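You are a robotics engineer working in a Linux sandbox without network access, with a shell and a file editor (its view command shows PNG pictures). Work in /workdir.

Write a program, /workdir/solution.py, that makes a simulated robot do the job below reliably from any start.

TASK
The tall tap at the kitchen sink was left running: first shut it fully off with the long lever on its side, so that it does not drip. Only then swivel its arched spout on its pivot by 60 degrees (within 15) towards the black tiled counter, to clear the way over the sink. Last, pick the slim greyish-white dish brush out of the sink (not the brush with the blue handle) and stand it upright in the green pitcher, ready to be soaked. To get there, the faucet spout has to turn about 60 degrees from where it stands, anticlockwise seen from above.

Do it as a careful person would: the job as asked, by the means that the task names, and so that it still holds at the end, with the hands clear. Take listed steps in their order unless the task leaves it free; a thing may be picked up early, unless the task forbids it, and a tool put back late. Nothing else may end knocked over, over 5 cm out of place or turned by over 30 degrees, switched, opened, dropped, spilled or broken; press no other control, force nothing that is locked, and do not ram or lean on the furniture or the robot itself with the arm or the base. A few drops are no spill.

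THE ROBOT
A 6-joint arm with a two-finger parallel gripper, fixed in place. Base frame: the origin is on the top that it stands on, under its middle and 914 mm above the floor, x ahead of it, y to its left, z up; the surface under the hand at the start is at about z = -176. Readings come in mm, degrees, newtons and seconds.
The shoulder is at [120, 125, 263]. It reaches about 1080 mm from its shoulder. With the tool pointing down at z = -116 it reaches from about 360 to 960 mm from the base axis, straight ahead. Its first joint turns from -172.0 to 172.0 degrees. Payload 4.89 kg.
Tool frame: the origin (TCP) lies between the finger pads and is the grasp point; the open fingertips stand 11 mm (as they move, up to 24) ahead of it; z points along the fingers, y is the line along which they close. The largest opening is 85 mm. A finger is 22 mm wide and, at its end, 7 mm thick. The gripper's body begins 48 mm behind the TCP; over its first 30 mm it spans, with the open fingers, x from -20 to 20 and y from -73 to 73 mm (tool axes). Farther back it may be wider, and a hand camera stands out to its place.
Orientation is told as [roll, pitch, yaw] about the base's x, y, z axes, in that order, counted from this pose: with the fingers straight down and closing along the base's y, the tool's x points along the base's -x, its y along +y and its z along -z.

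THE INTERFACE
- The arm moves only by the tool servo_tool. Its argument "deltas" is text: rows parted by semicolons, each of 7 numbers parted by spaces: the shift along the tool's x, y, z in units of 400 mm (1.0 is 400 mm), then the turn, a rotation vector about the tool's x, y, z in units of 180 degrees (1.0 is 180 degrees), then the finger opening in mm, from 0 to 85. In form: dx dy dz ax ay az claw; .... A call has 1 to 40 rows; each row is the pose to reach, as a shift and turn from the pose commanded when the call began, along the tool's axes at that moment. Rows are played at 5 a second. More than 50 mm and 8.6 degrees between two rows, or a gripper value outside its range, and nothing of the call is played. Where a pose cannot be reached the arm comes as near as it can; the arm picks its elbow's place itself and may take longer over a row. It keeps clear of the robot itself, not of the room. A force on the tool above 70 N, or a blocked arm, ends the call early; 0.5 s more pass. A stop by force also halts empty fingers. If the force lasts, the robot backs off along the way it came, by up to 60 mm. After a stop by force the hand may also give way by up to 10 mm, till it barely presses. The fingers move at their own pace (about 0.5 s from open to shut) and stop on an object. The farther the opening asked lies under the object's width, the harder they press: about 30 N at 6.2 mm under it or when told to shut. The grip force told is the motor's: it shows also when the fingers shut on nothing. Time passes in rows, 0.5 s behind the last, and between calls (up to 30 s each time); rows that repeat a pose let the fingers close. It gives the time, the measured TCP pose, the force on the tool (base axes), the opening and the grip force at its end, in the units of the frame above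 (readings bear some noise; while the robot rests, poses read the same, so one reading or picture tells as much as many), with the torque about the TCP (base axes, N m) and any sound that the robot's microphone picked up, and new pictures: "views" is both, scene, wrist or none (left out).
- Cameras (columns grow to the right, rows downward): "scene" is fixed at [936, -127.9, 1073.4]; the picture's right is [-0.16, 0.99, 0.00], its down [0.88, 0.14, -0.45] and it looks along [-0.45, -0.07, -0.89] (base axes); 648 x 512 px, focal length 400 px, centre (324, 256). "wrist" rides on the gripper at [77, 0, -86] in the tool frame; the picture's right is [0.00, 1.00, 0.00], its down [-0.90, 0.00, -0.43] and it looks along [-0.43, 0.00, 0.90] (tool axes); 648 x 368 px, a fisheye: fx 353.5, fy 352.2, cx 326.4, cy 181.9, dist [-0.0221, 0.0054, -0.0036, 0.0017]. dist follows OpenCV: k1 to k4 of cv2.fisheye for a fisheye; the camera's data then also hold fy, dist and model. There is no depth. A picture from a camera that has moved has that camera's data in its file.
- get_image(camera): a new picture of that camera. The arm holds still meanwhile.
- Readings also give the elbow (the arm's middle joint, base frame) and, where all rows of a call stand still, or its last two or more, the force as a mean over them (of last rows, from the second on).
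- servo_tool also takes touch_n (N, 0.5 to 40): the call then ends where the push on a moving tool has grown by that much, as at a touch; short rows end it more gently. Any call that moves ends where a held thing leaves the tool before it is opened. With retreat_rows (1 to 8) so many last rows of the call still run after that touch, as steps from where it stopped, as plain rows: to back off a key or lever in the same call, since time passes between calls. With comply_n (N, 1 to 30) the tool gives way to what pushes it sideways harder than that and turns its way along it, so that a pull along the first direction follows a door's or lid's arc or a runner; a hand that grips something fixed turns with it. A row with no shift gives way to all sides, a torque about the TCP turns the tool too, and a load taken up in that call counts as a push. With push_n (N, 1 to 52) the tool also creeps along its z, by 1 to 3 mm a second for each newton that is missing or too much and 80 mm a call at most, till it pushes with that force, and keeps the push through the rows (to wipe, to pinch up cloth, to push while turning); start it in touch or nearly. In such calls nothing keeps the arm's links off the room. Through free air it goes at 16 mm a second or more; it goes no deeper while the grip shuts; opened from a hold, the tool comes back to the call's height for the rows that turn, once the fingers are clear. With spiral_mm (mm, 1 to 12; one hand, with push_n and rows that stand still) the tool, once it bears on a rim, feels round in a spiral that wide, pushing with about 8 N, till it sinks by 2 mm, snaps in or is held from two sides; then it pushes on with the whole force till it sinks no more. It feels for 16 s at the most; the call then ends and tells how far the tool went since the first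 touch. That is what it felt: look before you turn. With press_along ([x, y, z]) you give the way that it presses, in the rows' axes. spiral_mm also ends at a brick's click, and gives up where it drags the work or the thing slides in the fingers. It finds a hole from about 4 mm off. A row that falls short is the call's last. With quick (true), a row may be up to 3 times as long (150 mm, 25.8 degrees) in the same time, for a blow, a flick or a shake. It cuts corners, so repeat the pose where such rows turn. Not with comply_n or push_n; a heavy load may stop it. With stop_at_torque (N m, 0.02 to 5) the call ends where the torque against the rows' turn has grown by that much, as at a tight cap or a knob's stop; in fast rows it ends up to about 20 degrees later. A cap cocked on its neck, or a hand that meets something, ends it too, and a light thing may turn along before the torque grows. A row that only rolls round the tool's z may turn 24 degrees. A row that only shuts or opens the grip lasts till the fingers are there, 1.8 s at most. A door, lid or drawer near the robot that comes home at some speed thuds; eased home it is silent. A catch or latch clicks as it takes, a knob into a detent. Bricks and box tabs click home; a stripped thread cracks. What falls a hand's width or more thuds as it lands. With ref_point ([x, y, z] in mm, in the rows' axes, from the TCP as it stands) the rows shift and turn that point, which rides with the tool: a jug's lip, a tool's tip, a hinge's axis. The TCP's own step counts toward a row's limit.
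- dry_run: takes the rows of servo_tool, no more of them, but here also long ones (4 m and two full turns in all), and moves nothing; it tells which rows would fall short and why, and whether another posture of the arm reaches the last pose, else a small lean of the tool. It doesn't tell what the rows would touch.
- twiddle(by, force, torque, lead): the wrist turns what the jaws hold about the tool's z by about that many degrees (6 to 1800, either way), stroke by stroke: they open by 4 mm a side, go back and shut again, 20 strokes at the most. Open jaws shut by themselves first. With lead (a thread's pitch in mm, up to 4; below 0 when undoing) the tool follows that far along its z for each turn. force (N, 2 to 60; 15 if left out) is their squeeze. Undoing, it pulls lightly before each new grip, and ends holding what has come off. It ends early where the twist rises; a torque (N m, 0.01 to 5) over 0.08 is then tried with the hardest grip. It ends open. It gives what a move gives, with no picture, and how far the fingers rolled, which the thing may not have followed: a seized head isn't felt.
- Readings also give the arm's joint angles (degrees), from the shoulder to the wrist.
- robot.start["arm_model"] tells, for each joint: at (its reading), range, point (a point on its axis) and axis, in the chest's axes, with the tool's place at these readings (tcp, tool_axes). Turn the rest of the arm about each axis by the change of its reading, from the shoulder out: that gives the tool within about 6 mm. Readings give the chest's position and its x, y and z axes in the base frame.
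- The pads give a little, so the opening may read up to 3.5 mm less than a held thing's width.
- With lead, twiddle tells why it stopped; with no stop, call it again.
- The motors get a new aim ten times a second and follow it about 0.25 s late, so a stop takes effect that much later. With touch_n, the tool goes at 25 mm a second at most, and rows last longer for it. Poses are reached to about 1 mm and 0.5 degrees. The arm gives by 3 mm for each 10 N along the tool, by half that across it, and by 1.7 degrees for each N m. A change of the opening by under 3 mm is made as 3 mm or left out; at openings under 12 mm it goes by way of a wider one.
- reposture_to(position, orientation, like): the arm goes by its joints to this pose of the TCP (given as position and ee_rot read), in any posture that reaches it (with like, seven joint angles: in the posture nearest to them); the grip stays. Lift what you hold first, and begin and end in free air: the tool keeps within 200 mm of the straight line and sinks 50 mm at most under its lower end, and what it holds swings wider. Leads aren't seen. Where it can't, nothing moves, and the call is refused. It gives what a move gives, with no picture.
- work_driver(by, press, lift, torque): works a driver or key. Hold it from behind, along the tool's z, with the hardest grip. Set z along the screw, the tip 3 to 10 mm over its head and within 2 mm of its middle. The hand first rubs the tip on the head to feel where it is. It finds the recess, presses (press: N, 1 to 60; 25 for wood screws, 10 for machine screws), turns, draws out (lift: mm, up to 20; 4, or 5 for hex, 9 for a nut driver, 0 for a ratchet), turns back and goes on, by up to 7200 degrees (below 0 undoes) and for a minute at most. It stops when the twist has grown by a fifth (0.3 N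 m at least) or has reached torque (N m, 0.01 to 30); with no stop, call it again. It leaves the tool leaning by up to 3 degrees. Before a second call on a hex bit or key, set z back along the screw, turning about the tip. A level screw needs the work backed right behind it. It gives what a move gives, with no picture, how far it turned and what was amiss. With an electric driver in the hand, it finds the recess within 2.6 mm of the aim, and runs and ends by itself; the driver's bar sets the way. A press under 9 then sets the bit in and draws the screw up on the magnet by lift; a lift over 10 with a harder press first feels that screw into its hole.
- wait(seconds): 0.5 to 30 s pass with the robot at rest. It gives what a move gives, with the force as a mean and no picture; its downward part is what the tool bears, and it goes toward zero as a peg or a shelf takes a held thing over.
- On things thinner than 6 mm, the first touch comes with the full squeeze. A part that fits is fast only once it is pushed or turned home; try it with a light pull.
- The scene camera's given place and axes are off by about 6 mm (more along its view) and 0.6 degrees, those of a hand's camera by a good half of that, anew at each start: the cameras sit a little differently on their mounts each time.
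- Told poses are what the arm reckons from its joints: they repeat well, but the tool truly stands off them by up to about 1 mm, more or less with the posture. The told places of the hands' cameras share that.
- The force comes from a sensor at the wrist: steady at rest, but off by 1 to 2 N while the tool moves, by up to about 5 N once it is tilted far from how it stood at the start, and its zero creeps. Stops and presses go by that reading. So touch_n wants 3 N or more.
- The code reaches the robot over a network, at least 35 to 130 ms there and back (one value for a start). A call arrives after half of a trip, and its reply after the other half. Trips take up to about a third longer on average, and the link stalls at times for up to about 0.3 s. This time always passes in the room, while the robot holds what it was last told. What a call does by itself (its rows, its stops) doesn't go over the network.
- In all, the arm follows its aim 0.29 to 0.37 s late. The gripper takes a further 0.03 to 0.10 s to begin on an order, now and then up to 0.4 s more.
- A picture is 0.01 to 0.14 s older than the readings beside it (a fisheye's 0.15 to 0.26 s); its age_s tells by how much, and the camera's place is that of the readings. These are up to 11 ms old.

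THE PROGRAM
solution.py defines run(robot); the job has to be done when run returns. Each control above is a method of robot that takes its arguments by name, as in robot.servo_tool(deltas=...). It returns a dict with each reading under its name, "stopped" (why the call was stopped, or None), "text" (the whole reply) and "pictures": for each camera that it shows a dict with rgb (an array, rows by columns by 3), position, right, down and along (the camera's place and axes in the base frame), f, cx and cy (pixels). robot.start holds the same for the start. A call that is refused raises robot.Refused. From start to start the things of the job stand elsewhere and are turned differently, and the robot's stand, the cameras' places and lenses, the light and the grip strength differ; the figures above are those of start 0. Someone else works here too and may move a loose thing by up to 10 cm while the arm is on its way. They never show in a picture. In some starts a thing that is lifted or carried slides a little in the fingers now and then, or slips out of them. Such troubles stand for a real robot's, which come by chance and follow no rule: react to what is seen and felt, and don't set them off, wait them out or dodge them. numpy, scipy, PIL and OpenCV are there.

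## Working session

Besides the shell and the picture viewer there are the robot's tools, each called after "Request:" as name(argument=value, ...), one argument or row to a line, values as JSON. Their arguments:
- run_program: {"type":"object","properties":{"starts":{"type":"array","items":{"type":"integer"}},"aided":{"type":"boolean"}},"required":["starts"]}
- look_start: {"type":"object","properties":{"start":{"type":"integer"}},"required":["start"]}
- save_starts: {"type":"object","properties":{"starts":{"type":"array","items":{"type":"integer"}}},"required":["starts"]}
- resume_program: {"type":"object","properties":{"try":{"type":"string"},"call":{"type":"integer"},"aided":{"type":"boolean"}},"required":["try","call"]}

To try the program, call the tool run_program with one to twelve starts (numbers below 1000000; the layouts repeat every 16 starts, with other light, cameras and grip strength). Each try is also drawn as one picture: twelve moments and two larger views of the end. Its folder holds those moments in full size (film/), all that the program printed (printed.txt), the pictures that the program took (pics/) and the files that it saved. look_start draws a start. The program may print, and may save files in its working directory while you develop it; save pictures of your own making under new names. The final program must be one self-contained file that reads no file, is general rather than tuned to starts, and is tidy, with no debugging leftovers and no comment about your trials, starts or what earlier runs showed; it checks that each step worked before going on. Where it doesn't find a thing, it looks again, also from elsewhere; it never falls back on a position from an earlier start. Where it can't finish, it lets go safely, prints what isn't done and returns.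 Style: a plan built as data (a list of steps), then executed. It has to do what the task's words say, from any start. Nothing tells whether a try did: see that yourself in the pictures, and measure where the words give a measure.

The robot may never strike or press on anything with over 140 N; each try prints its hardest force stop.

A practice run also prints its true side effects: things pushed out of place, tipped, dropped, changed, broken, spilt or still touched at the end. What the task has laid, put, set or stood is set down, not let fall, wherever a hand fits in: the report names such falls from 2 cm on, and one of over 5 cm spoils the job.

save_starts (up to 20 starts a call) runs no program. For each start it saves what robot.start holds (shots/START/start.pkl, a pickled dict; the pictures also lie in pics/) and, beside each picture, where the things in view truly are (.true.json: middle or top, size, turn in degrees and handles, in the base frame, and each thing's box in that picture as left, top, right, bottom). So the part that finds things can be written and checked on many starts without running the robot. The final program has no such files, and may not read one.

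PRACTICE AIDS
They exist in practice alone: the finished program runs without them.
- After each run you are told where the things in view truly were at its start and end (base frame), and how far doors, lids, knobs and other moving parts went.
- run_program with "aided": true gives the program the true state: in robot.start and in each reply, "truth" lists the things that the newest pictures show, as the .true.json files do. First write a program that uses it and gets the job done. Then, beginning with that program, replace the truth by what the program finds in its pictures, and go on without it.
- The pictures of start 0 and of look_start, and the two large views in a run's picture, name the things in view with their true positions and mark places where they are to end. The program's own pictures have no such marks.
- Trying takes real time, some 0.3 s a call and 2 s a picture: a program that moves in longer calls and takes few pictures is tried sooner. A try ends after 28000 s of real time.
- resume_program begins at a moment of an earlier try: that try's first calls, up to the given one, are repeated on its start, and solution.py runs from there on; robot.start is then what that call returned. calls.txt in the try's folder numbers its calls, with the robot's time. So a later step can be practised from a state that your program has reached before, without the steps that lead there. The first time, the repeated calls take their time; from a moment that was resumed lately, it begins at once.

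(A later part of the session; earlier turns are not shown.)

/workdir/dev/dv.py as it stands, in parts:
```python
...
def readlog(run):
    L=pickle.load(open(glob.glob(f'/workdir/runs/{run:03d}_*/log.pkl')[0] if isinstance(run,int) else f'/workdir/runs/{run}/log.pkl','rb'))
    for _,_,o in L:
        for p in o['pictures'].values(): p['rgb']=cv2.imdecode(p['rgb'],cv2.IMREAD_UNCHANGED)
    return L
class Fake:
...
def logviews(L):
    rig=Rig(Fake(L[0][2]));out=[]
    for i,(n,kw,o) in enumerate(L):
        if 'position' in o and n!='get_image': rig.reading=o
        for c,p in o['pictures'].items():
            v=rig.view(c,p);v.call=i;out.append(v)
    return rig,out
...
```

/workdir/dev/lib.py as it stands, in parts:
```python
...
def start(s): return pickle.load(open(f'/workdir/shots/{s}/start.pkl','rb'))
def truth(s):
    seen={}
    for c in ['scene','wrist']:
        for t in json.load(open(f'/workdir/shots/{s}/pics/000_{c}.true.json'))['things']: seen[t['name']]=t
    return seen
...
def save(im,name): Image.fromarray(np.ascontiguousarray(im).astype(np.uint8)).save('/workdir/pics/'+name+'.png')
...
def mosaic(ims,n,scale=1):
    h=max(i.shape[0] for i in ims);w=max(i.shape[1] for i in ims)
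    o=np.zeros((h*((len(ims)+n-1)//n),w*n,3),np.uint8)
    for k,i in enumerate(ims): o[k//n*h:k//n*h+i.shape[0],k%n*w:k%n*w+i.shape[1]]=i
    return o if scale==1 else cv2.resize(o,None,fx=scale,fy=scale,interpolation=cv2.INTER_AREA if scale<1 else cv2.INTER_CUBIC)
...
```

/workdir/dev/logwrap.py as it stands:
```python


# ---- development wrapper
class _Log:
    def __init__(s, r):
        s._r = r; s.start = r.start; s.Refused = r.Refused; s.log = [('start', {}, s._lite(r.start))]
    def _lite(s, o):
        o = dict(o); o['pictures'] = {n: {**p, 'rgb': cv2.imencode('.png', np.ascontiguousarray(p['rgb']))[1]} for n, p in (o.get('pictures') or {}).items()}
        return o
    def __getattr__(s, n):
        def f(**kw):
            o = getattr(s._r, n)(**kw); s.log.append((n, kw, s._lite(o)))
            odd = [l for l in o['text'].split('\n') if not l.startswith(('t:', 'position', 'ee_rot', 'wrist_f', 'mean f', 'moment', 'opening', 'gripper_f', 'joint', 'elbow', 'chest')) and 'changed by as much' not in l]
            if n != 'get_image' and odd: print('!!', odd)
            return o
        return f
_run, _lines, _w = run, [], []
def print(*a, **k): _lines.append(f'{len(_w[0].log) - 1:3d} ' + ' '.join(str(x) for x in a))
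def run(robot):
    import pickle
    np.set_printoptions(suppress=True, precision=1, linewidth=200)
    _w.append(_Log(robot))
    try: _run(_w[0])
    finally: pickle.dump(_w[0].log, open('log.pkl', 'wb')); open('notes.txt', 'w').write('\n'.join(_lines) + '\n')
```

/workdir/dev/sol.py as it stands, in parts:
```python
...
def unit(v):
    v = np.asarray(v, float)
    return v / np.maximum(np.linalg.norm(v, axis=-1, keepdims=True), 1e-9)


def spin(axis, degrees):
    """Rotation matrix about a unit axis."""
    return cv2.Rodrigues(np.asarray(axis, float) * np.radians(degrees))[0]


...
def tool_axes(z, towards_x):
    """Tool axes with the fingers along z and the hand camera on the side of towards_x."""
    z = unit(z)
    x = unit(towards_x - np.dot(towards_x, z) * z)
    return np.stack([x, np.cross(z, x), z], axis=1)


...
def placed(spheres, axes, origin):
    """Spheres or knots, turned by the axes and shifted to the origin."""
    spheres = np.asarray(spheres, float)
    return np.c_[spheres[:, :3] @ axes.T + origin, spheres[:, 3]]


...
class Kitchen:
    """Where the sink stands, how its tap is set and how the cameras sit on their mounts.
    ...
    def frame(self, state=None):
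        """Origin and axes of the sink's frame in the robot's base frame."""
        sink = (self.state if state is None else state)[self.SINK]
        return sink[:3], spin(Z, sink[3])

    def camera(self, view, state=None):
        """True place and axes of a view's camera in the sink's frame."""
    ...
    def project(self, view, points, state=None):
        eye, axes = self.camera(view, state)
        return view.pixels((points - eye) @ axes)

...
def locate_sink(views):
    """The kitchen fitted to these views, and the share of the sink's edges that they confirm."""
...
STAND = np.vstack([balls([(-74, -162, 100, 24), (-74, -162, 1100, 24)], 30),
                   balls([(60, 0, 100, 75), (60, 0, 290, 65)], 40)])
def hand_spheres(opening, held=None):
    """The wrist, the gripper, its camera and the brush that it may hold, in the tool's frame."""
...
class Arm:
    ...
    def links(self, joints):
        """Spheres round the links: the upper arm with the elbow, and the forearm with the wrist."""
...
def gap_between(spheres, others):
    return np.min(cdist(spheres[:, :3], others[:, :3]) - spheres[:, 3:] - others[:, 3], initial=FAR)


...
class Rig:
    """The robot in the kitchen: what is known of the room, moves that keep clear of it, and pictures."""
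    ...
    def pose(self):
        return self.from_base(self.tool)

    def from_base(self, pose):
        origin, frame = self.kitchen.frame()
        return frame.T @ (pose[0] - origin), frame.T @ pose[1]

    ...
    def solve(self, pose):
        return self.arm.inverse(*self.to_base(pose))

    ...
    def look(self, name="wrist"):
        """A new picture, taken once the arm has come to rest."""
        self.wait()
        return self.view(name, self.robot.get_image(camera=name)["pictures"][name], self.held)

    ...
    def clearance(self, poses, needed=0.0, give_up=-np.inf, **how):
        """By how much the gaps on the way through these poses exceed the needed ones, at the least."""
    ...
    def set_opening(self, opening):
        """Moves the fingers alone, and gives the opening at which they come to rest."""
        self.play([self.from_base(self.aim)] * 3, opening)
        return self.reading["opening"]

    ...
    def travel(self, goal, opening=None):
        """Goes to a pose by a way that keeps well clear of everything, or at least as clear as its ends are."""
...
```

View /workdir/runs/013_start105/film.png

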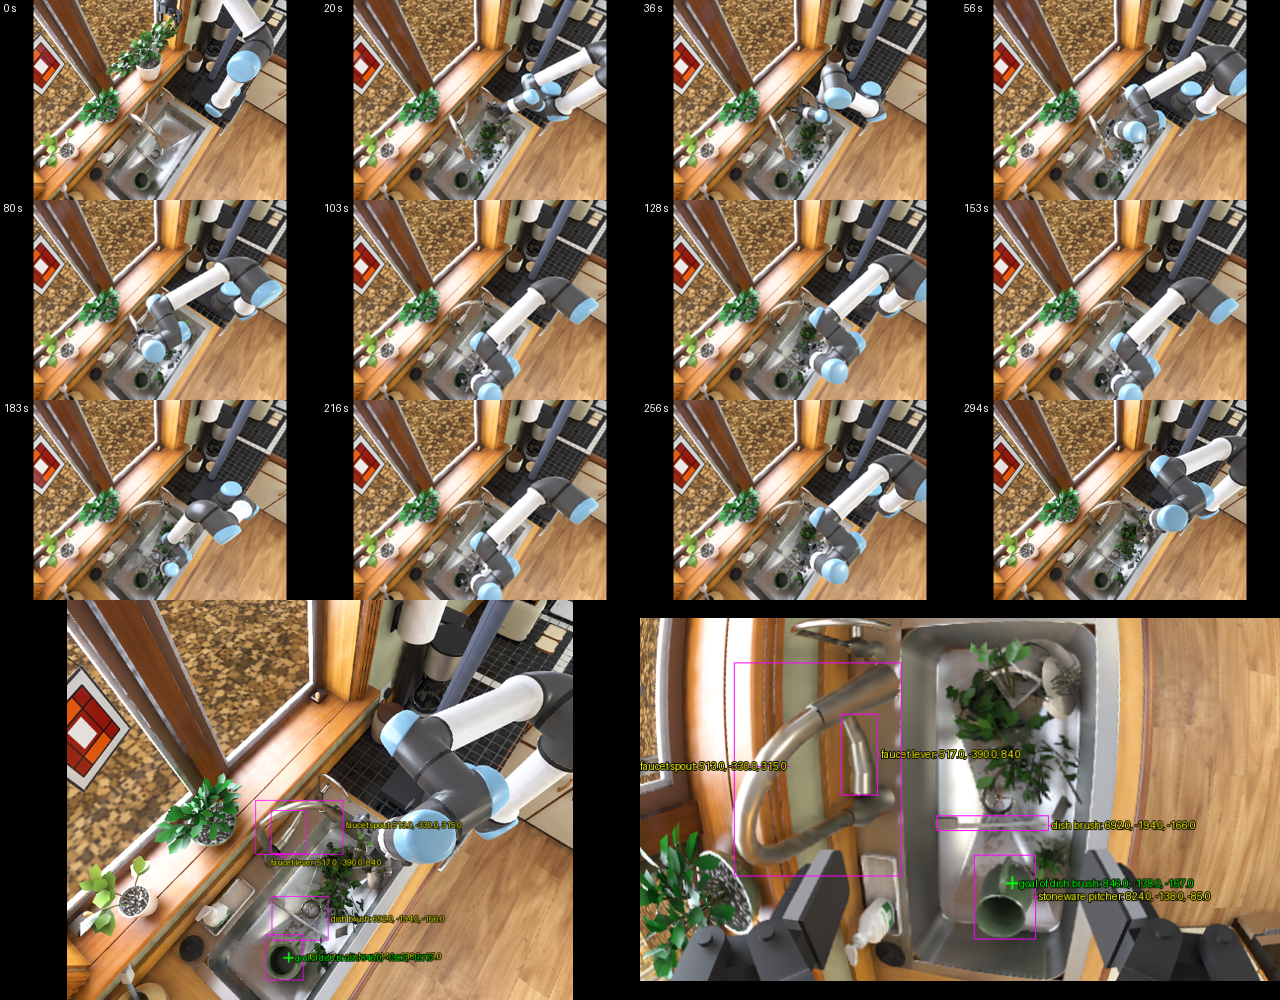

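```bash
cd /workdir/dev; cat > t1.py <<'E'
from dv import *
L=readlog('013_start105');rig,V=logviews(L)
print(L[0][2]['text'][:700]);print(L[1][2]['text'])
rig.kitchen=Kitchen(610,-390,0)
rig.reading=L[0][2];p,R=rig.tool;print('K',rig.pose[0],R[:,2],R[:,0])
rows=np.array([[float(x) for x in r.split()] for r in L[1][1]['deltas'].split(';')])
for row in rows:
    cur=p+R@row[:3]*400,R@spin(row[3:6],180);print(rig.from_base(cur)[0],rig.solve(rig.from_base(cur)),row[6])
lib.save(lib.mosaic([V[0].rgb,V[1].rgb],2,1.4),'s105')
print(open('/workdir/runs/013_start105/notes.txt').read()[:500])
# all start poses seen so far
import os
for st in lib.ALL:
    s=lib.start(st);fr=lib.frame(st);r=Rig(Fake(s));r.kitchen=Kitchen(fr[0],fr[1],np.degrees(fr[2]));print(st,r.pose[0],r.joints,s['opening'],r.clearance([r.pose]).round())
E
python t1.py
```

```text
t: 0.0
position: [151.9, -466.4, 632.7]
ee_rot: [0.1, -0.1, 0.0]
wrist_force: [0.0, -0.2, -0.1]
moment: [0.02, 0.0, 0.0]
opening: 85.2
gripper_force: 0.1
joint angles: [-95.2, 1.7, 0.0, 59.8, 61.3, 89.9, -95.2]
elbow: [66.1, -13.1, 687.9]
chest position: [-0.0, -0.3, 263.0]
chest axes: [[1.0, -0.0002, 0.0], [0.0002, 1.0, 0.0], [0.0, 0.0, 1.0]]
t: 8.0
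position: [494.8, -91.8, 523.0]
ee_rot: [-14.7, 11.9, -3.1]
wrist_force: [0.8, 0.2, 0.3]
moment: [-0.04, 0.09, 0.03]
opening: 85.2
gripper_force: 0.1
joint angles: [-19.8, -2.0, 0.0, 80.7, 71.6, 107.5, -17.2]
elbow: [48.1, 11.7, 688.0]
joints allow a turn about the tool's z of: [190.0, -150.0]
chest position: [-0.0, -0.3, 263.0]
chest axes: [[1.0, 0.0, 0.0], [0.0, 1.0, 0.0], [0.0, 0.0, 1.0]]
heard: crash
K [-458.1  -76.4  632.7] [ 0.  0. -1.] [-1. -0. -0.]
[-426.4  -67.4  634.3] [-91.    2.   59.1  60.4  90.6 -90.8] 85.0
[-395.5  -56.2  635.9] [-86.7   2.4  58.2  59.4  91.3 -86.4] 85.0
[-365.4  -42.8  637.6] [-82.4   2.8  57.4  58.4  91.9 -82. ] 85.0
[-336.3  -27.4  639.3] [-78.1   3.2  56.5  57.4  92.6 -77.5] 85.0
[-308.5   -9.9  641. ] [-73.8   3.6  55.7  56.4  93.3 -73. ] 85.0
[-281.9    9.5  642.7] [-69.4   4.   54.8  55.4  94.  -68.5] 85.0
[-256.7   30.7  644.5] [-65.    4.4  54.   54.3  94.7 -64. ] 85.0
[-233.2   53.6  646.3] [-60.7   4.8  53.1  53.3  95.3 -59.5] 85.0
[-211.3   78.2  648.2] [-56.3   5.2  52.3  52.3  96.  -54.9] 85.0
[-191.3  104.3  650. ] [-51.8   5.7  51.4  51.3  96.7 -50.3] 85.0
[-173.2  131.7  651.9] [-47.4   6.1  50.5  50.2  97.4 -45.7] 85.0
[-157.1  160.4  653.9] [-42.9   6.5  49.6  49.2  98.1 -41.1] 85.0
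[-143.2  190.1  655.8] [-38.5   6.9  48.8  48.2  98.8 -36.5] 85.0
[-131.4  220.9  657.8] [-34.    7.3  47.9  47.1  99.5 -31.8] 85.0
[-121.9  252.4  659.9] [-29.5   7.8  47.   46.1 100.2 -27.2] 85.0
[-114.8  284.3  661.9] [-25.    8.2  46.1  45.  100.9 -22.5] 85.0
[-109.9  317.   664. ] [-20.4   8.6  45.2  43.9 101.7 -17.8] 85.0
[-107.6  349.7  666.2] [-15.8   9.   44.3  42.9 102.4 -13. ] 85.0
[-107.6  382.6  668.3] [-11.2   9.5  43.4  41.8 103.1  -8.3] 85.0
[-110.1  415.4  670.5] [ -6.6   9.9  42.5  40.7 103.8  -3.5] 85.0
[-115.   447.8  672.7] [ -2.   10.3  41.6  39.7 104.5   1.3] 85.0
[-106.8  424.9  653.7] [ -4.7   8.5  47.5  44.5 105.   -1.5] 85.0
[-101.5  402.2  633.7] [ -7.3   6.7  53.3  49.2 105.4  -4.2] 85.0
[-99.1 379.7 612.7] [ -9.9   4.9  59.   53.8 105.9  -6.9] 85.0
[-99.4 357.8 591. ] [-12.5   3.1  64.6  58.4 106.3  -9.5] 85.0
[-102.4  336.7  568.7] [-15.    1.4  70.   62.9 106.7 -12. ] 85.0
[-107.7  316.6  545.9] [-17.4  -0.3  75.4  67.3 107.2 -14.5] 85.0
[-115.3  297.8  522.7] [-19.8  -2.   80.8  71.6 107.6 -17. ] 85.0
[-115.3  297.8  522.7] [-19.8  -2.   80.8  71.6 107.6 -17. ] 85.0
  0 first 0.81 [ 607.2 -397.4    0.    -0.1   45.     0.     0.     1.3    0.8   -0.1    0.1    0.1    1.    -2.     7.7    0.6    0.2   -0.2]
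  0 roomiest 1 
  1 !! ['heard: crash']
  5 roomiest 42 
  8 fit 0.69 [ 610.2 -391.6   -0.1   -0.    44.7    0.3   -0.5    1.8    2.1   -0.2    0.3    0.2    2.    -1.3    7.4    0.4    0.3   -0.3]
  8 done: find the sink and its tap
  8 roomiest 22 
  8 roomiest 0 
 16 roomiest 17 
 19 lever -1.0 0.27
 19 done: shut the tap with its lever
 19 roomiest 48
0 [-138.2  341.7  590.3] [-25.5  -9.4  76.9  67.5  90.  -25.6] 85.2 129.0
1 [-319.4  132.4  593.7] [-71.  -18.5  82.9  64.4  89.9 -71. ] 85.0 64.0
2 [-253.3   78.1  542.4] [-64.5  -9.3  84.2  74.9  90.  -64.5] 85.3 9.0
3 [-134.7  306.1  597. ] [-29.8  -7.8  74.5  66.6  90.1 -29.7] 85.3 132.0
4 [-114.4  370.6  543.4] [-20.4  -8.6  83.5  75.   90.  -20.5] 85.3 125.0
5 [-142.8  405.9  535. ] [-66.9 -10.3  86.2  75.9  90.  -66.7] 85.1 103.0
6 [-240.1  676.3  532.4] [-17.6 -13.3  88.8  75.5  90.  -17.6] 85.1 120.0
7 [-352.3   99.9  633. ] [-78.2 -15.2  74.2  59.   89.9 -78.2] 85.1 31.0
8 [-225.9  447.2  611. ] [-14.1 -19.5  80.6  60.9  89.9 -14.2] 85.1 112.0
9 [-222.8  116.2  532.1] [-58.2 -10.2  86.5  76.3  90.  -58.2] 85.1 47.0
10 [-135.5  391.5  599. ] [-18.6  -9.   75.2  66.3  90.  -18.7] 85.2 123.0
11 [-262.6   67.1  555.9] [-66.4  -8.6  81.6  73.   90.  -66.4] 85.3 -2.0
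12 [-361.1   92.1  634.7] [-80.  -14.9  73.7  58.8  89.9 -79.9] 85.1 23.0
13 [-147.   287.5  586. ] [-33.   -9.5  77.7  68.2  90.  -33. ] 85.2 132.0
14 [-176.3  122.5  547.9] [-52.5  -5.3  80.   74.8  90.  -52.5] 85.1 54.0
15 [-313.6  140.2  636.7] [-69.5 -15.8  74.   58.2  90.  -69.5] 85.2 71.0
16 [-378.4   78.5  635.1] [-83.3 -14.4  73.2  58.7  90.  -83.2] 85.2 10.0
17 [-178.3  359.7  530.6] [-25.7 -17.7  92.2  74.4  90.  -25.7] 85.0 125.0
18 [-138.   482.   587.9] [-5.9 -8.6 76.6 68.  90.  -5.9] 85.1 109.0
19 [-429.3   46.4  630.4] [-92.3 -13.7  73.6  59.9  90.  -92.3] 85.3 -22.0
20 [-147.   221.9  607.8] [-40.5  -5.5  70.9  65.4  90.  -40.4] 85.1 133.0
21 [-287.9  720.8  533.1] [-18.5 -13.6  89.   75.4  90.1 -18.7] 85.1 120.0
22 [-244.4  -14.5  640.2] [-116.6    3.    57.2   60.2   90.  -116.6] 85.2 -51.0
23 [-152.8  516.   542. ] [ -1.1 -11.3  85.9  74.6  90.   -1. ] 85.2 98.0
24 [-137.4  352.1  612.8] [-24.1  -8.2  72.3  64.   90.  -24. ] 85.0 128.0
25 [-100.9  457.   552.7] [-8.7 -5.7 79.6 73.7 89.9 -8.6] 85.3 118.0
26 [-104.8  389.1  533.7] [-17.6  -7.6  84.1  76.5  90.1 -17.5] 85.2 122.0
27 [-391.7   69.1  596.6] [-85.7 -16.7  81.2  64.5  90.  -85.7] 85.1 0.0
28 [-226.9  452.1  610.9] [-13.1 -19.6  80.7  61.1  90.  -13.1] 85.1 111.0
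29 [-230.4  471.   615.8] [ -9.7 -19.2  79.6  60.4  90.   -9.7] 85.2 106.0
30 [-177.1  196.9  573.2] [-45.9  -9.6  79.8  70.2  90.  -46. ] 85.1 128.0
31 [-72.  231.1 553.8] [-33.8   1.1  73.   74.3  90.1 -34. ] 85.2 137.0
37 [-199.2  153.2  602.9] [-98.9  -2.2  68.5  66.3  90.  -99. ] 85.3 21.0
38 [-239.7  676.4  532.3] [-17.6 -13.3  88.8  75.5  90.  -17.6] 85.2 120.0
53 [-223.7  427.4  630.1] [-68.7 -16.3  75.4  59.1  90.  -68.7] 85.0 95.0
54 [-66.1 357.3 571.1] [-65.4  -5.3  76.4  71.2  90.  -65.4] 85.2 108.0
```

View /workdir/pics/s105.png

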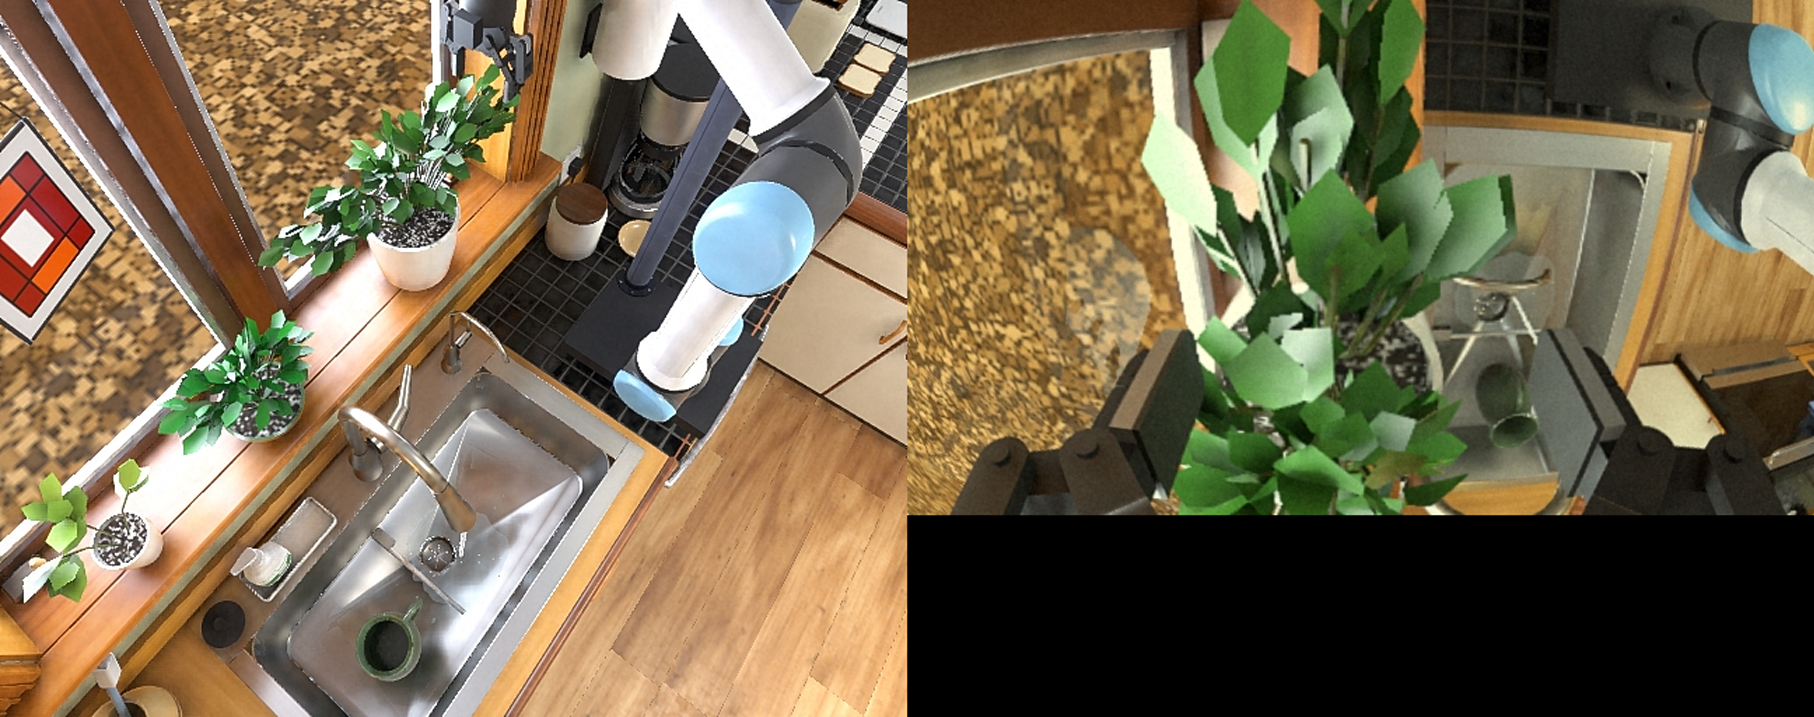

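Request:
save_starts(
  starts=[105,200,201,202,203,204,205,206,207,208,209,210,211,212,213,214,215,216,217,218],
)

```text
shots/105: start.pkl, pics/000_scene.true.json, pics/000_wrist.true.json
shots/200: start.pkl, pics/000_scene.true.json, pics/000_wrist.true.json
shots/201: start.pkl, pics/000_scene.true.json, pics/000_wrist.true.json
shots/202: start.pkl, pics/000_scene.true.json, pics/000_wrist.true.json
shots/203: start.pkl, pics/000_scene.true.json, pics/000_wrist.true.json
shots/204: start.pkl, pics/000_scene.true.json, pics/000_wrist.true.json
shots/205: start.pkl, pics/000_scene.true.json, pics/000_wrist.true.json
shots/206: start.pkl, pics/000_scene.true.json, pics/000_wrist.true.json
shots/207: start.pkl, pics/000_scene.true.json, pics/000_wrist.true.json
shots/208: start.pkl, pics/000_scene.true.json, pics/000_wrist.true.json
shots/209: start.pkl, pics/000_scene.true.json, pics/000_wrist.true.json
shots/210: start.pkl, pics/000_scene.true.json, pics/000_wrist.true.json
shots/211: start.pkl, pics/000_scene.true.json, pics/000_wrist.true.json
shots/212: start.pkl, pics/000_scene.true.json, pics/000_wrist.true.json
shots/213: start.pkl, pics/000_scene.true.json, pics/000_wrist.true.json
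shots/214: start.pkl, pics/000_scene.true.json, pics/000_wrist.true.json
shots/215: start.pkl, pics/000_scene.true.json, pics/000_wrist.true.json
shots/216: start.pkl, pics/000_scene.true.json, pics/000_wrist.true.json
shots/217: start.pkl, pics/000_scene.true.json, pics/000_wrist.true.json
shots/218: start.pkl, pics/000_scene.true.json, pics/000_wrist.true.json
```

Request:
save_starts(
  starts=[219,220,221,222,223,224,225,226,227,228,229,230,231,232,233,234,235,236,237,238],
)

```text
shots/219: start.pkl, pics/000_scene.true.json, pics/000_wrist.true.json
shots/220: start.pkl, pics/000_scene.true.json, pics/000_wrist.true.json
shots/221: start.pkl, pics/000_scene.true.json, pics/000_wrist.true.json
shots/222: start.pkl, pics/000_scene.true.json, pics/000_wrist.true.json
shots/223: start.pkl, pics/000_scene.true.json, pics/000_wrist.true.json
shots/224: start.pkl, pics/000_scene.true.json, pics/000_wrist.true.json
shots/225: start.pkl, pics/000_scene.true.json, pics/000_wrist.true.json
shots/226: start.pkl, pics/000_scene.true.json, pics/000_wrist.true.json
shots/227: start.pkl, pics/000_scene.true.json, pics/000_wrist.true.json
shots/228: start.pkl, pics/000_scene.true.json, pics/000_wrist.true.json
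shots/229: start.pkl, pics/000_scene.true.json, pics/000_wrist.true.json
shots/230: start.pkl, pics/000_scene.true.json, pics/000_wrist.true.json
shots/231: start.pkl, pics/000_scene.true.json, pics/000_wrist.true.json
shots/232: start.pkl, pics/000_scene.true.json, pics/000_wrist.true.json
shots/233: start.pkl, pics/000_scene.true.json, pics/000_wrist.true.json
shots/234: start.pkl, pics/000_scene.true.json, pics/000_wrist.true.json
shots/235: start.pkl, pics/000_scene.true.json, pics/000_wrist.true.json
shots/236: start.pkl, pics/000_scene.true.json, pics/000_wrist.true.json
shots/237: start.pkl, pics/000_scene.true.json, pics/000_wrist.true.json
shots/238: start.pkl, pics/000_scene.true.json, pics/000_wrist.true.json
```

Request:
save_starts(
  starts=[239,240,241,242,243,244,245,246,247,248,249,250,251,252,253,254,255,256,257,258],
)

```text
shots/239: start.pkl, pics/000_scene.true.json, pics/000_wrist.true.json
shots/240: start.pkl, pics/000_scene.true.json, pics/000_wrist.true.json
shots/241: start.pkl, pics/000_scene.true.json, pics/000_wrist.true.json
shots/242: start.pkl, pics/000_scene.true.json, pics/000_wrist.true.json
shots/243: start.pkl, pics/000_scene.true.json, pics/000_wrist.true.json
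shots/244: start.pkl, pics/000_scene.true.json, pics/000_wrist.true.json
shots/245: start.pkl, pics/000_scene.true.json, pics/000_wrist.true.json
shots/246: start.pkl, pics/000_scene.true.json, pics/000_wrist.true.json
shots/247: start.pkl, pics/000_scene.true.json, pics/000_wrist.true.json
shots/248: start.pkl, pics/000_scene.true.json, pics/000_wrist.true.json
shots/249: start.pkl, pics/000_scene.true.json, pics/000_wrist.true.json
shots/250: start.pkl, pics/000_scene.true.json, pics/000_wrist.true.json
shots/251: start.pkl, pics/000_scene.true.json, pics/000_wrist.true.json
shots/252: start.pkl, pics/000_scene.true.json, pics/000_wrist.true.json
shots/253: start.pkl, pics/000_scene.true.json, pics/000_wrist.true.json
shots/254: start.pkl, pics/000_scene.true.json, pics/000_wrist.true.json
shots/255: start.pkl, pics/000_scene.true.json, pics/000_wrist.true.json
shots/256: start.pkl, pics/000_scene.true.json, pics/000_wrist.true.json
shots/257: start.pkl, pics/000_scene.true.json, pics/000_wrist.true.json
shots/258: start.pkl, pics/000_scene.true.json, pics/000_wrist.true.json
```

View /workdir/runs/013_start103/film.png

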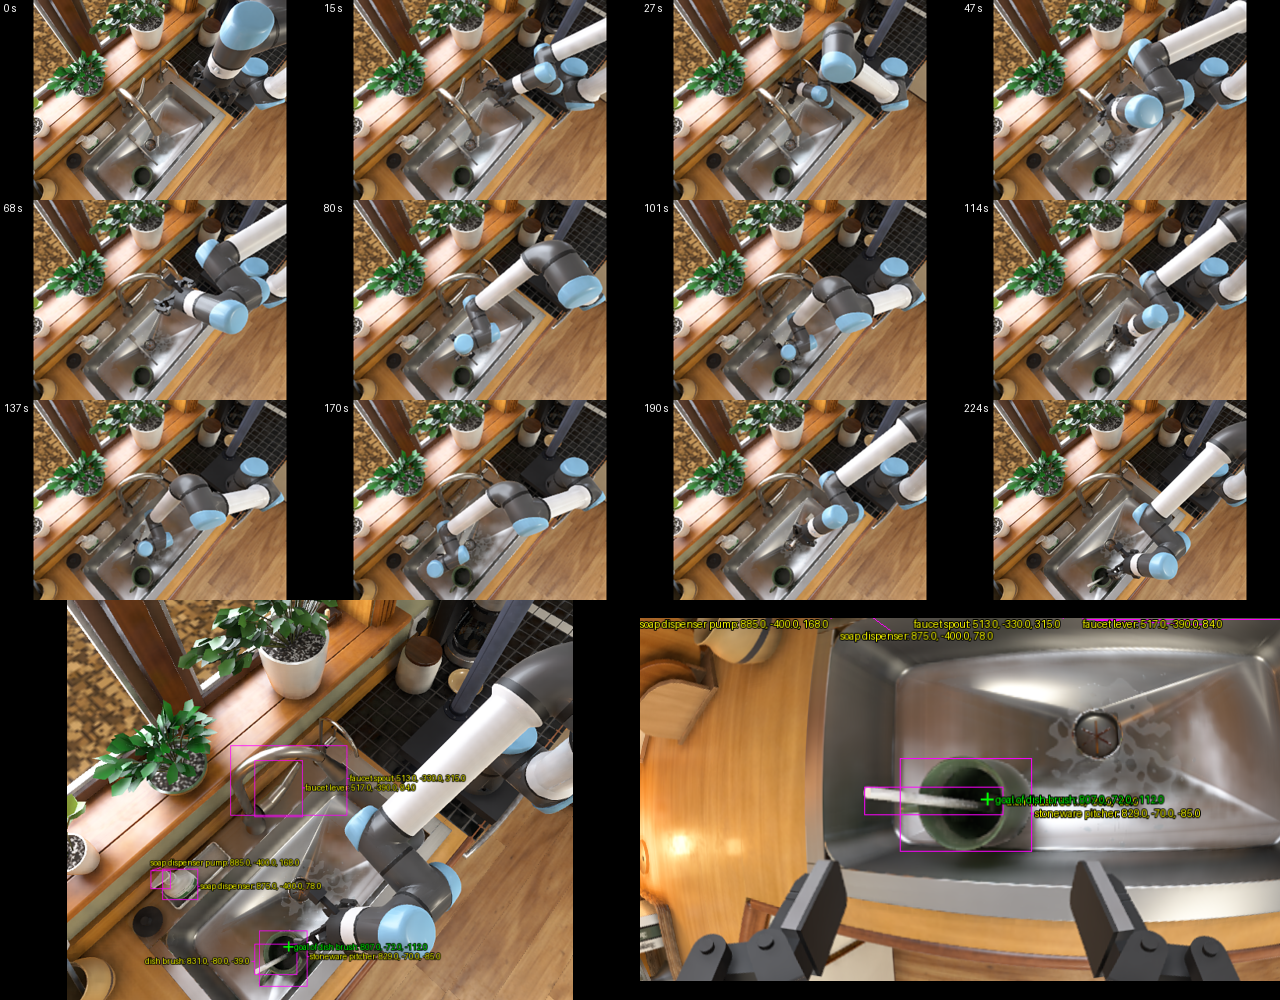

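```bash
cd /workdir/dev; cat > t1.py <<'E'
from dv import *
import json
rows=[]
for st in lib.ALL:
    s=lib.start(st)
    try: fr=lib.frame(st)
    except KeyError: print('no frame',st);continue
    r=Rig(Fake(s));r.kitchen=Kitchen(fr[0],fr[1],np.degrees(fr[2]));rows.append((r.clearance([r.pose]).round(),st,st%16,r.pose[0],r.joints))
for x in sorted(rows,key=lambda x:x[0])[:24]:print(*x)
P=np.array([x[3] for x in rows]);print(P.min(0),P.max(0),len(rows))
seen={}
for st in lib.ALL:
    if st%16 in(5,6):continue
    for n,t in lib.truth(st).items(): seen.setdefault(n,t)
for n,t in seen.items(): print(n,{k:v for k,v in t.items() if k in('middle','size','top')})
E
python t1.py
```

```text
-72.0 105 9 [-458.1  -76.4  632.7] [-95.2   1.7  59.8  61.3  89.9 -95.2]
-51.0 22 6 [-244.4  -14.5  640.2] [-116.6    3.    57.2   60.2   90.  -116.6]
-51.0 208 0 [-498.4   17.9  572.4] [-103.   -15.7   84.4   68.8   90.  -103. ]
-32.0 252 12 [-448.1   36.8  510.7] [-95.3 -19.3  96.3  77.2  90.  -95.3]
-30.0 243 3 [-323.2   38.9  575. ] [-75.8  -9.8  79.6  69.9  90.1 -75.7]
-27.0 247 7 [-437.1   41.7  552.6] [-93.5 -17.8  88.9  71.1  90.  -93.6]
-22.0 19 3 [-429.3   46.4  630.4] [-92.3 -13.7  73.6  59.9  90.  -92.3]
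-19.0 225 1 [-423.9   49.8  621.1] [-91.3 -14.5  75.7  61.2  90.  -91.3]
-12.0 245 5 [-284.   178.5  577.5] [-107.4  -14.7   82.9   68.2   90.  -107.5]
-11.0 202 10 [-409.8   57.7  580.7] [-88.9 -17.2  84.2  67.   90.  -88.9]
-9.0 231 7 [-406.6   59.4  554.2] [-88.4 -18.6  89.2  70.6  90.  -88.4]
-9.0 239 15 [-406.6   59.6  547.5] [-88.4 -18.9  90.4  71.5  90.  -88.5]
-2.0 11 11 [-262.6   67.1  555.9] [-66.4  -8.6  81.6  73.   90.  -66.4]
-2.0 227 3 [-395.4   66.6  584.5] [-86.4 -17.3  83.6  66.3  90.  -86.4]
0.0 27 11 [-391.7   69.1  596.6] [-85.7 -16.7  81.2  64.5  90.  -85.7]
1.0 211 3 [-315.9   70.4  619.9] [-73.6 -10.2  72.7  62.5  89.9 -73.5]
1.0 226 2 [-391.3   70.   599.9] [-85.6 -16.5  80.6  63.9  90.  -85.6]
6.0 251 11 [-383.6   74.9  566.4] [-84.2 -18.5  87.2  68.7  90.  -84.2]
9.0 2 2 [-253.3   78.1  542.4] [-64.5  -9.3  84.2  74.9  90.  -64.5]
10.0 16 0 [-378.4   78.5  635.1] [-83.3 -14.4  73.2  58.7  90.  -83.2]
21.0 37 5 [-199.2  153.2  602.9] [-98.9  -2.2  68.5  66.3  90.  -99. ]
22.0 230 6 [-166.7  139.3  549.9] [-98.   -9.7  83.4  73.7  90.  -98. ]
23.0 12 12 [-361.1   92.1  634.7] [-80.  -14.9  73.7  58.8  89.9 -79.9]
25.0 212 4 [-358.4   94.3  543.5] [-79.4 -20.1  91.8  71.7  90.  -79.4]
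[-498.4  -76.4  510.7] [-66.1 720.8 640.2] 96
faucet lever {}
faucet spout {}
dish brush {'size': [24.0, 28.0, 269.0]}
stoneware pitcher {'size': [173.0, 122.0, 181.0]}
jade plant {'size': [166.0, 506.0, 364.0]}
sink window right sash {}
sink window right crank {}
mint plant {'size': [140.0, 243.0, 204.0]}
paper towel roll {}
drinking water lever {}
```

```bash
cd /workdir/dev; cat > t1.py <<'E'
from dv import *
ims=[]
for st in (22,245,208,252,243,230):
    s=lib.start(st);r=Rig(Fake(s));p=s['pictures']['scene'];im=p['rgb'].copy()
    for uv in lib.project(p,STAND[:35,:3]): cv2.circle(im,np.int32(uv),2,(255,0,0),-1)
    up,lo=r.arm.links(r.joints)
    print(st,p['position'],gap_between(up,STAND[:35]).round(),gap_between(lo,STAND[:35]).round())
    ims.append(np.vstack([im,s['pictures']['wrist']['rgb']]))
lib.save(lib.mosaic(ims,3,.9),'starts')
E
python t1.py
```

```text
22 [ 144.1 -361.8 1158.4] 104.0 -36.0
245 [ 581.  -715.5 1108.7] 210.0 -12.0
208 [ 316.    -6.6 1202.9] 217.0 3.0
252 [ 796.7 -183.4 1178.1] 228.0 27.0
243 [ 900.9 -208.7 1089.4] 176.0 84.0
230 [ 470.4 -576.  1135.7] 190.0 22.0
```

View /workdir/pics/starts.png

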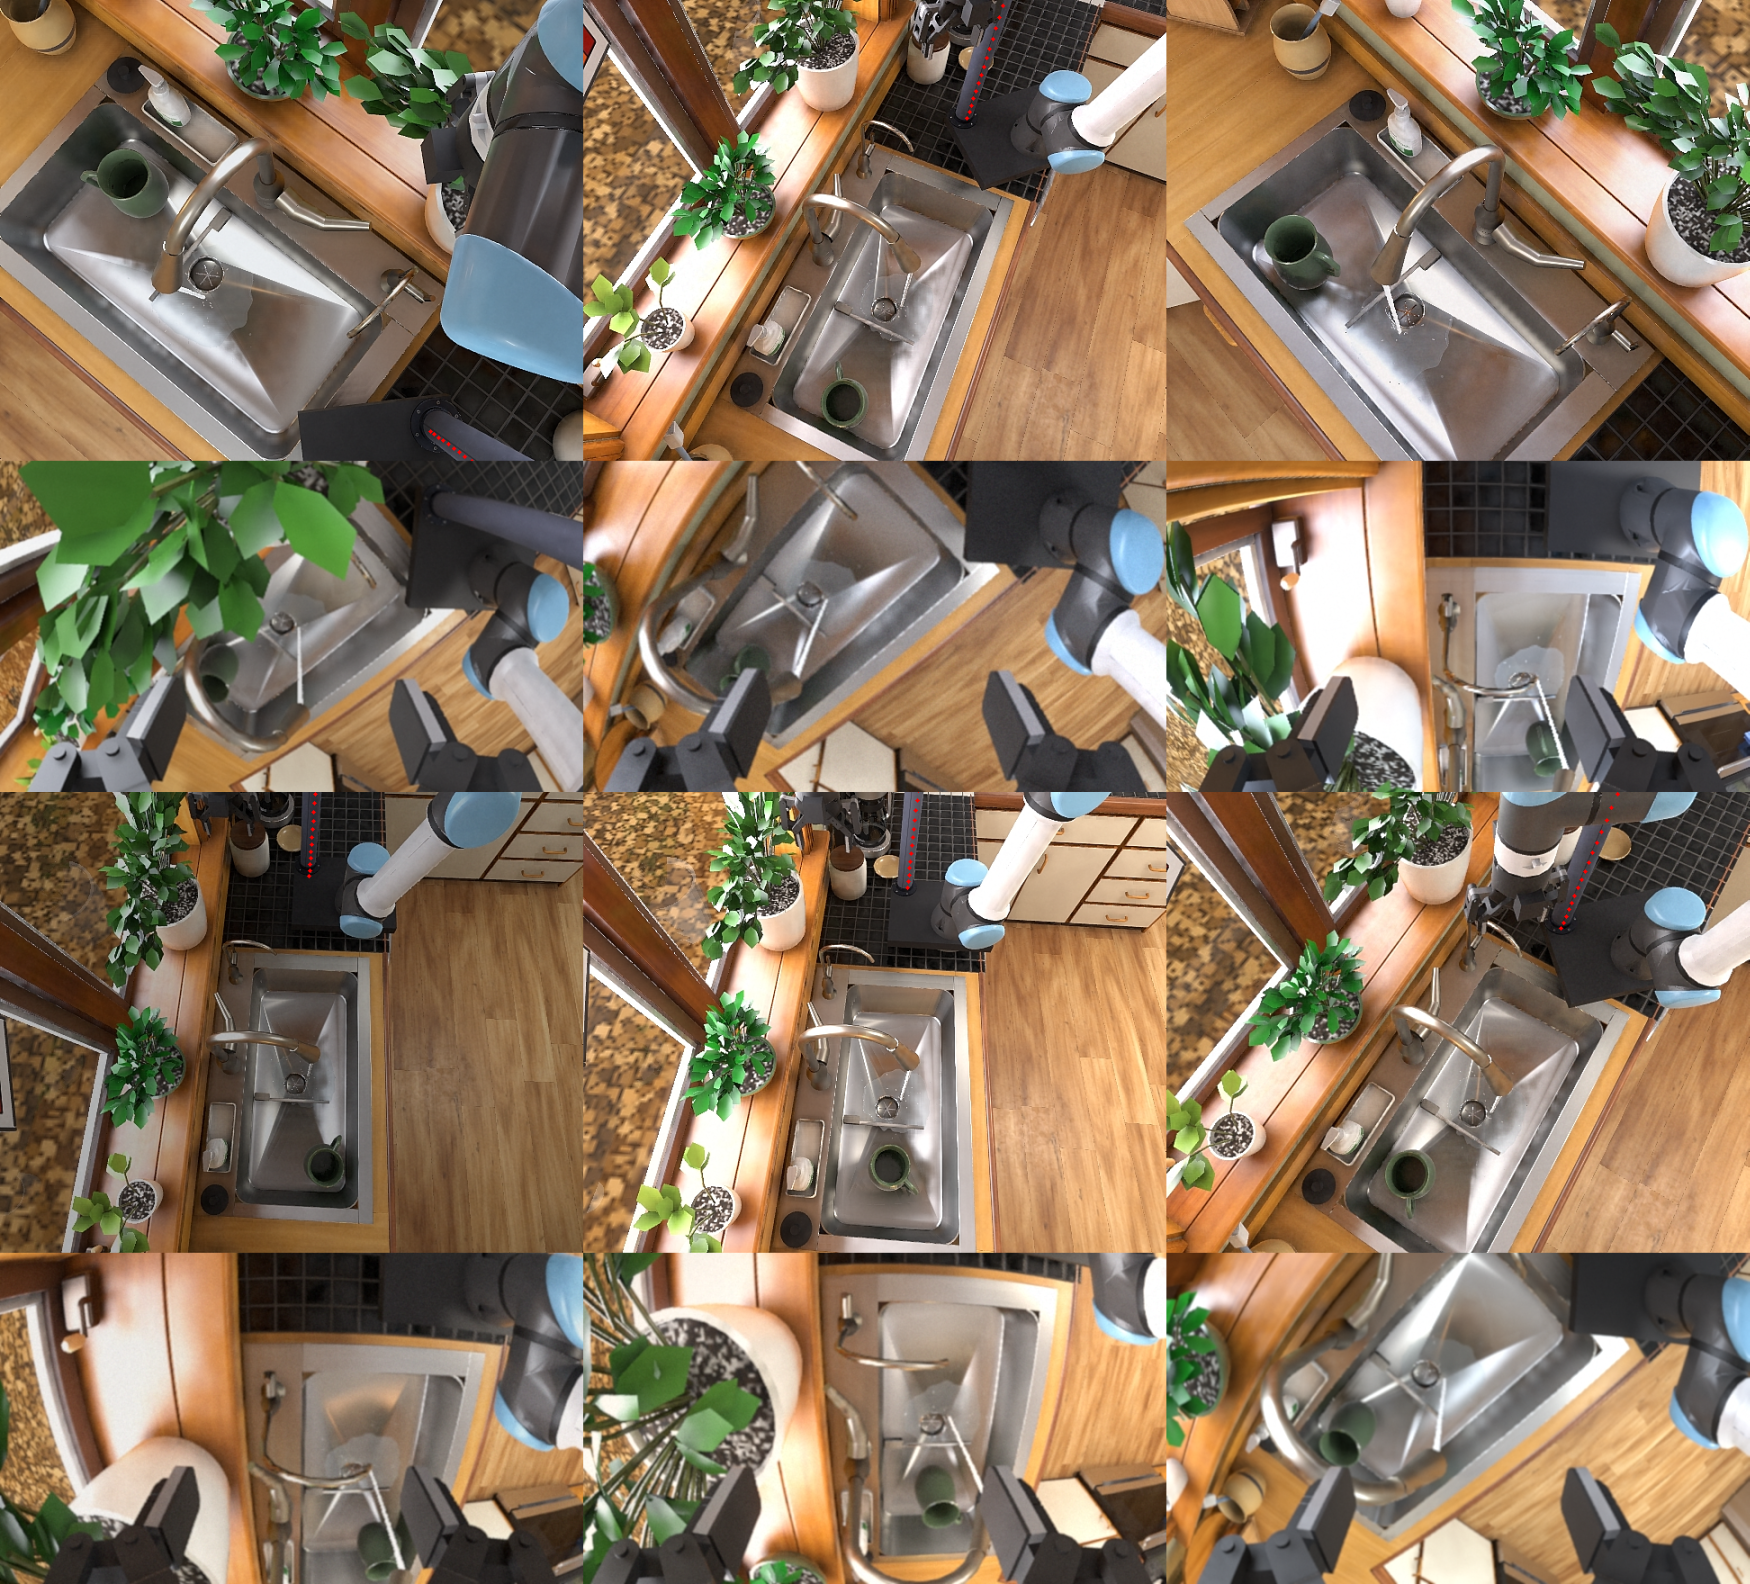

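```bash
cd /workdir/dev; cat sol.py > ../solution.py; cat >> ../solution.py <<'E'

def run(robot):
    rig=Rig(robot);rig.kitchen,_=locate_sink(rig.first_views)
    eye=rig.kitchen.camera(rig.first_views[0] if rig.first_views[0].name=='scene' else rig.first_views[1])[0]
    p=np.array([130,300,760.]);d=unit(eye-p);z=unit(np.cross(d,Y));z*=np.sign(z[0])
    print(eye,d,z)
    for side in (-1,):
        pose=(p+60*z,tool_axes(z,side*d));print(rig.solve(pose))
        rig.travel(pose,85)
        for o in (85,32,12):
            rig.set_opening(o);rig.look('scene')
    pose=(p+60*z,tool_axes(z,np.cross(d,z)));print(rig.solve(pose))
    rig.travel(pose,32);rig.look('scene')
E
cat logwrap.py >> ../solution.py
```

```text
(no output)
```

Request:
run_program(
  starts=[0],
)

```text
start 0: the program ran to its end; ended at 19 s after 13 calls; force stops 0; side effects: none; picture: runs/017_start0/film.png
truly, at the start (base frame, mm): faucet lever middle [517.0, -396.0, 82.0], turned to 45.0 degrees (shut 0.0, open 45.0); faucet spout middle [610.0, -276.0, 315.0], turned to 0.0 degrees (shut 0.0, open 60.0); dish brush middle [692.0, -190.0, -166.0], turned -90.0 degrees; stoneware pitcher middle [848.0, -89.0, -85.0], turned -159.0 degrees
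truly, at the end (base frame, mm): faucet lever middle [517.0, -396.0, 82.0], turned to 45.0 degrees (shut 0.0, open 45.0); faucet spout middle [610.0, -276.0, 315.0], turned to 0.0 degrees (shut 0.0, open 60.0); dish brush middle [692.0, -190.0, -166.0], turned -90.0 degrees; stoneware pitcher middle [848.0, -89.0, -85.0], turned -159.0 degrees
truly, parts that move: faucet lever turns from 0 (shut) to 45 (open) degrees: 45 at the start, 45 to 45 on the way, 45 at the end; faucet spout turns from 0 (shut) to 60 (open) degrees: 0 at the start, 0 to 0 on the way, 0 at the end
```

```bash
cd /workdir/dev; cat ../runs/014_start0/notes.txt; cat > t1.py <<'E'
from dv import *
L=readlog('014_start0');rig,V=logviews(L);k,_=locate_sink(V[:2]);rig.kitchen=k;ims=[]
for v in V[2:]:
    j=v.call
    while L[j][0]=='get_image': j-=1
    rig.reading=L[j][2];p,R=rig.pose
    S=placed(hand_spheres(rig.reading['opening']),R,p);sc=3
    im=cv2.resize(v.rgb.astype(np.uint8),None,fx=sc,fy=sc,interpolation=cv2.INTER_CUBIC)
    M=np.zeros(im.shape[:2],np.uint8);dirs=unit(np.random.randn(400,3))
    for s in S: cv2.fillConvexPoly(M,cv2.convexHull(np.int32(k.project(v,s[:3]+s[3]*dirs)*sc+1)),1)
    cv2.drawContours(im,cv2.findContours(M,cv2.RETR_LIST,cv2.CHAIN_APPROX_NONE)[0],-1,(255,0,0),1)
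    for y in range(-80,81,20):
        for z in range(-120,21,20): cv2.circle(im,np.int32(k.project(v,p+R@([0,y,z] if len(ims)<3 else [y,0,z]))*sc+1),2,(255,255,0),-1)
    c=np.int32(k.project(v,p-60*R[:,2])*sc);ims.append(im[max(c[1]-400,0):c[1]+400,max(c[0]-400,0):c[0]+400])
lib.save(lib.mosaic(ims,2),'hand')
E
python t1.py
```

```text
cat: ../runs/014_start0/notes.txt: No such file or directory
Traceback (most recent call last):
  File "/workdir/dev/t1.py", line 2, in <module>
    L=readlog('014_start0');rig,V=logviews(L);k,_=locate_sink(V[:2]);rig.kitchen=k;ims=[]
  File "/workdir/dev/dv.py", line 18, in readlog
    L=pickle.load(open(glob.glob(f'/workdir/runs/{run:03d}_*/log.pkl')[0] if isinstance(run,int) else f'/workdir/runs/{run}/log.pkl','rb'))
                  ~~~~^^^^^^^^^^^^^^^^^^^^^^^^^^^^^^^^^^^^^^^^^^^^^^^^^^^^^^^^^^^^^^^^^^^^^^^^^^^^^^^^^^^^^^^^^^^^^^^^^^^^^^^^^^^^^^^^^^^^
FileNotFoundError: [Errno 2] No such file or directory: '/workdir/runs/014_start0/log.pkl'
```

View /workdir/pics/hand.png

```text
The path /workdir/pics/hand.png does not exist. Please provide a valid path.
```

```bash
cd /workdir/dev; cat ../runs/017_start0/notes.txt; sed -i 's/014_start0/017_start0/' t1.py; python t1.py
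```

```text
  0 [ 317.1  260.9 1074.3] [ 0.5 -0.1  0.9] [ 0.9 -0.  -0.5]
  0 [-23.9  11.6  65.1 133.6  69.6  -6.7]
  0 roomiest 94 
 10 [-23.9  11.6  65.1 133.6  69.6  83.3]
 10 roomiest 116 
```

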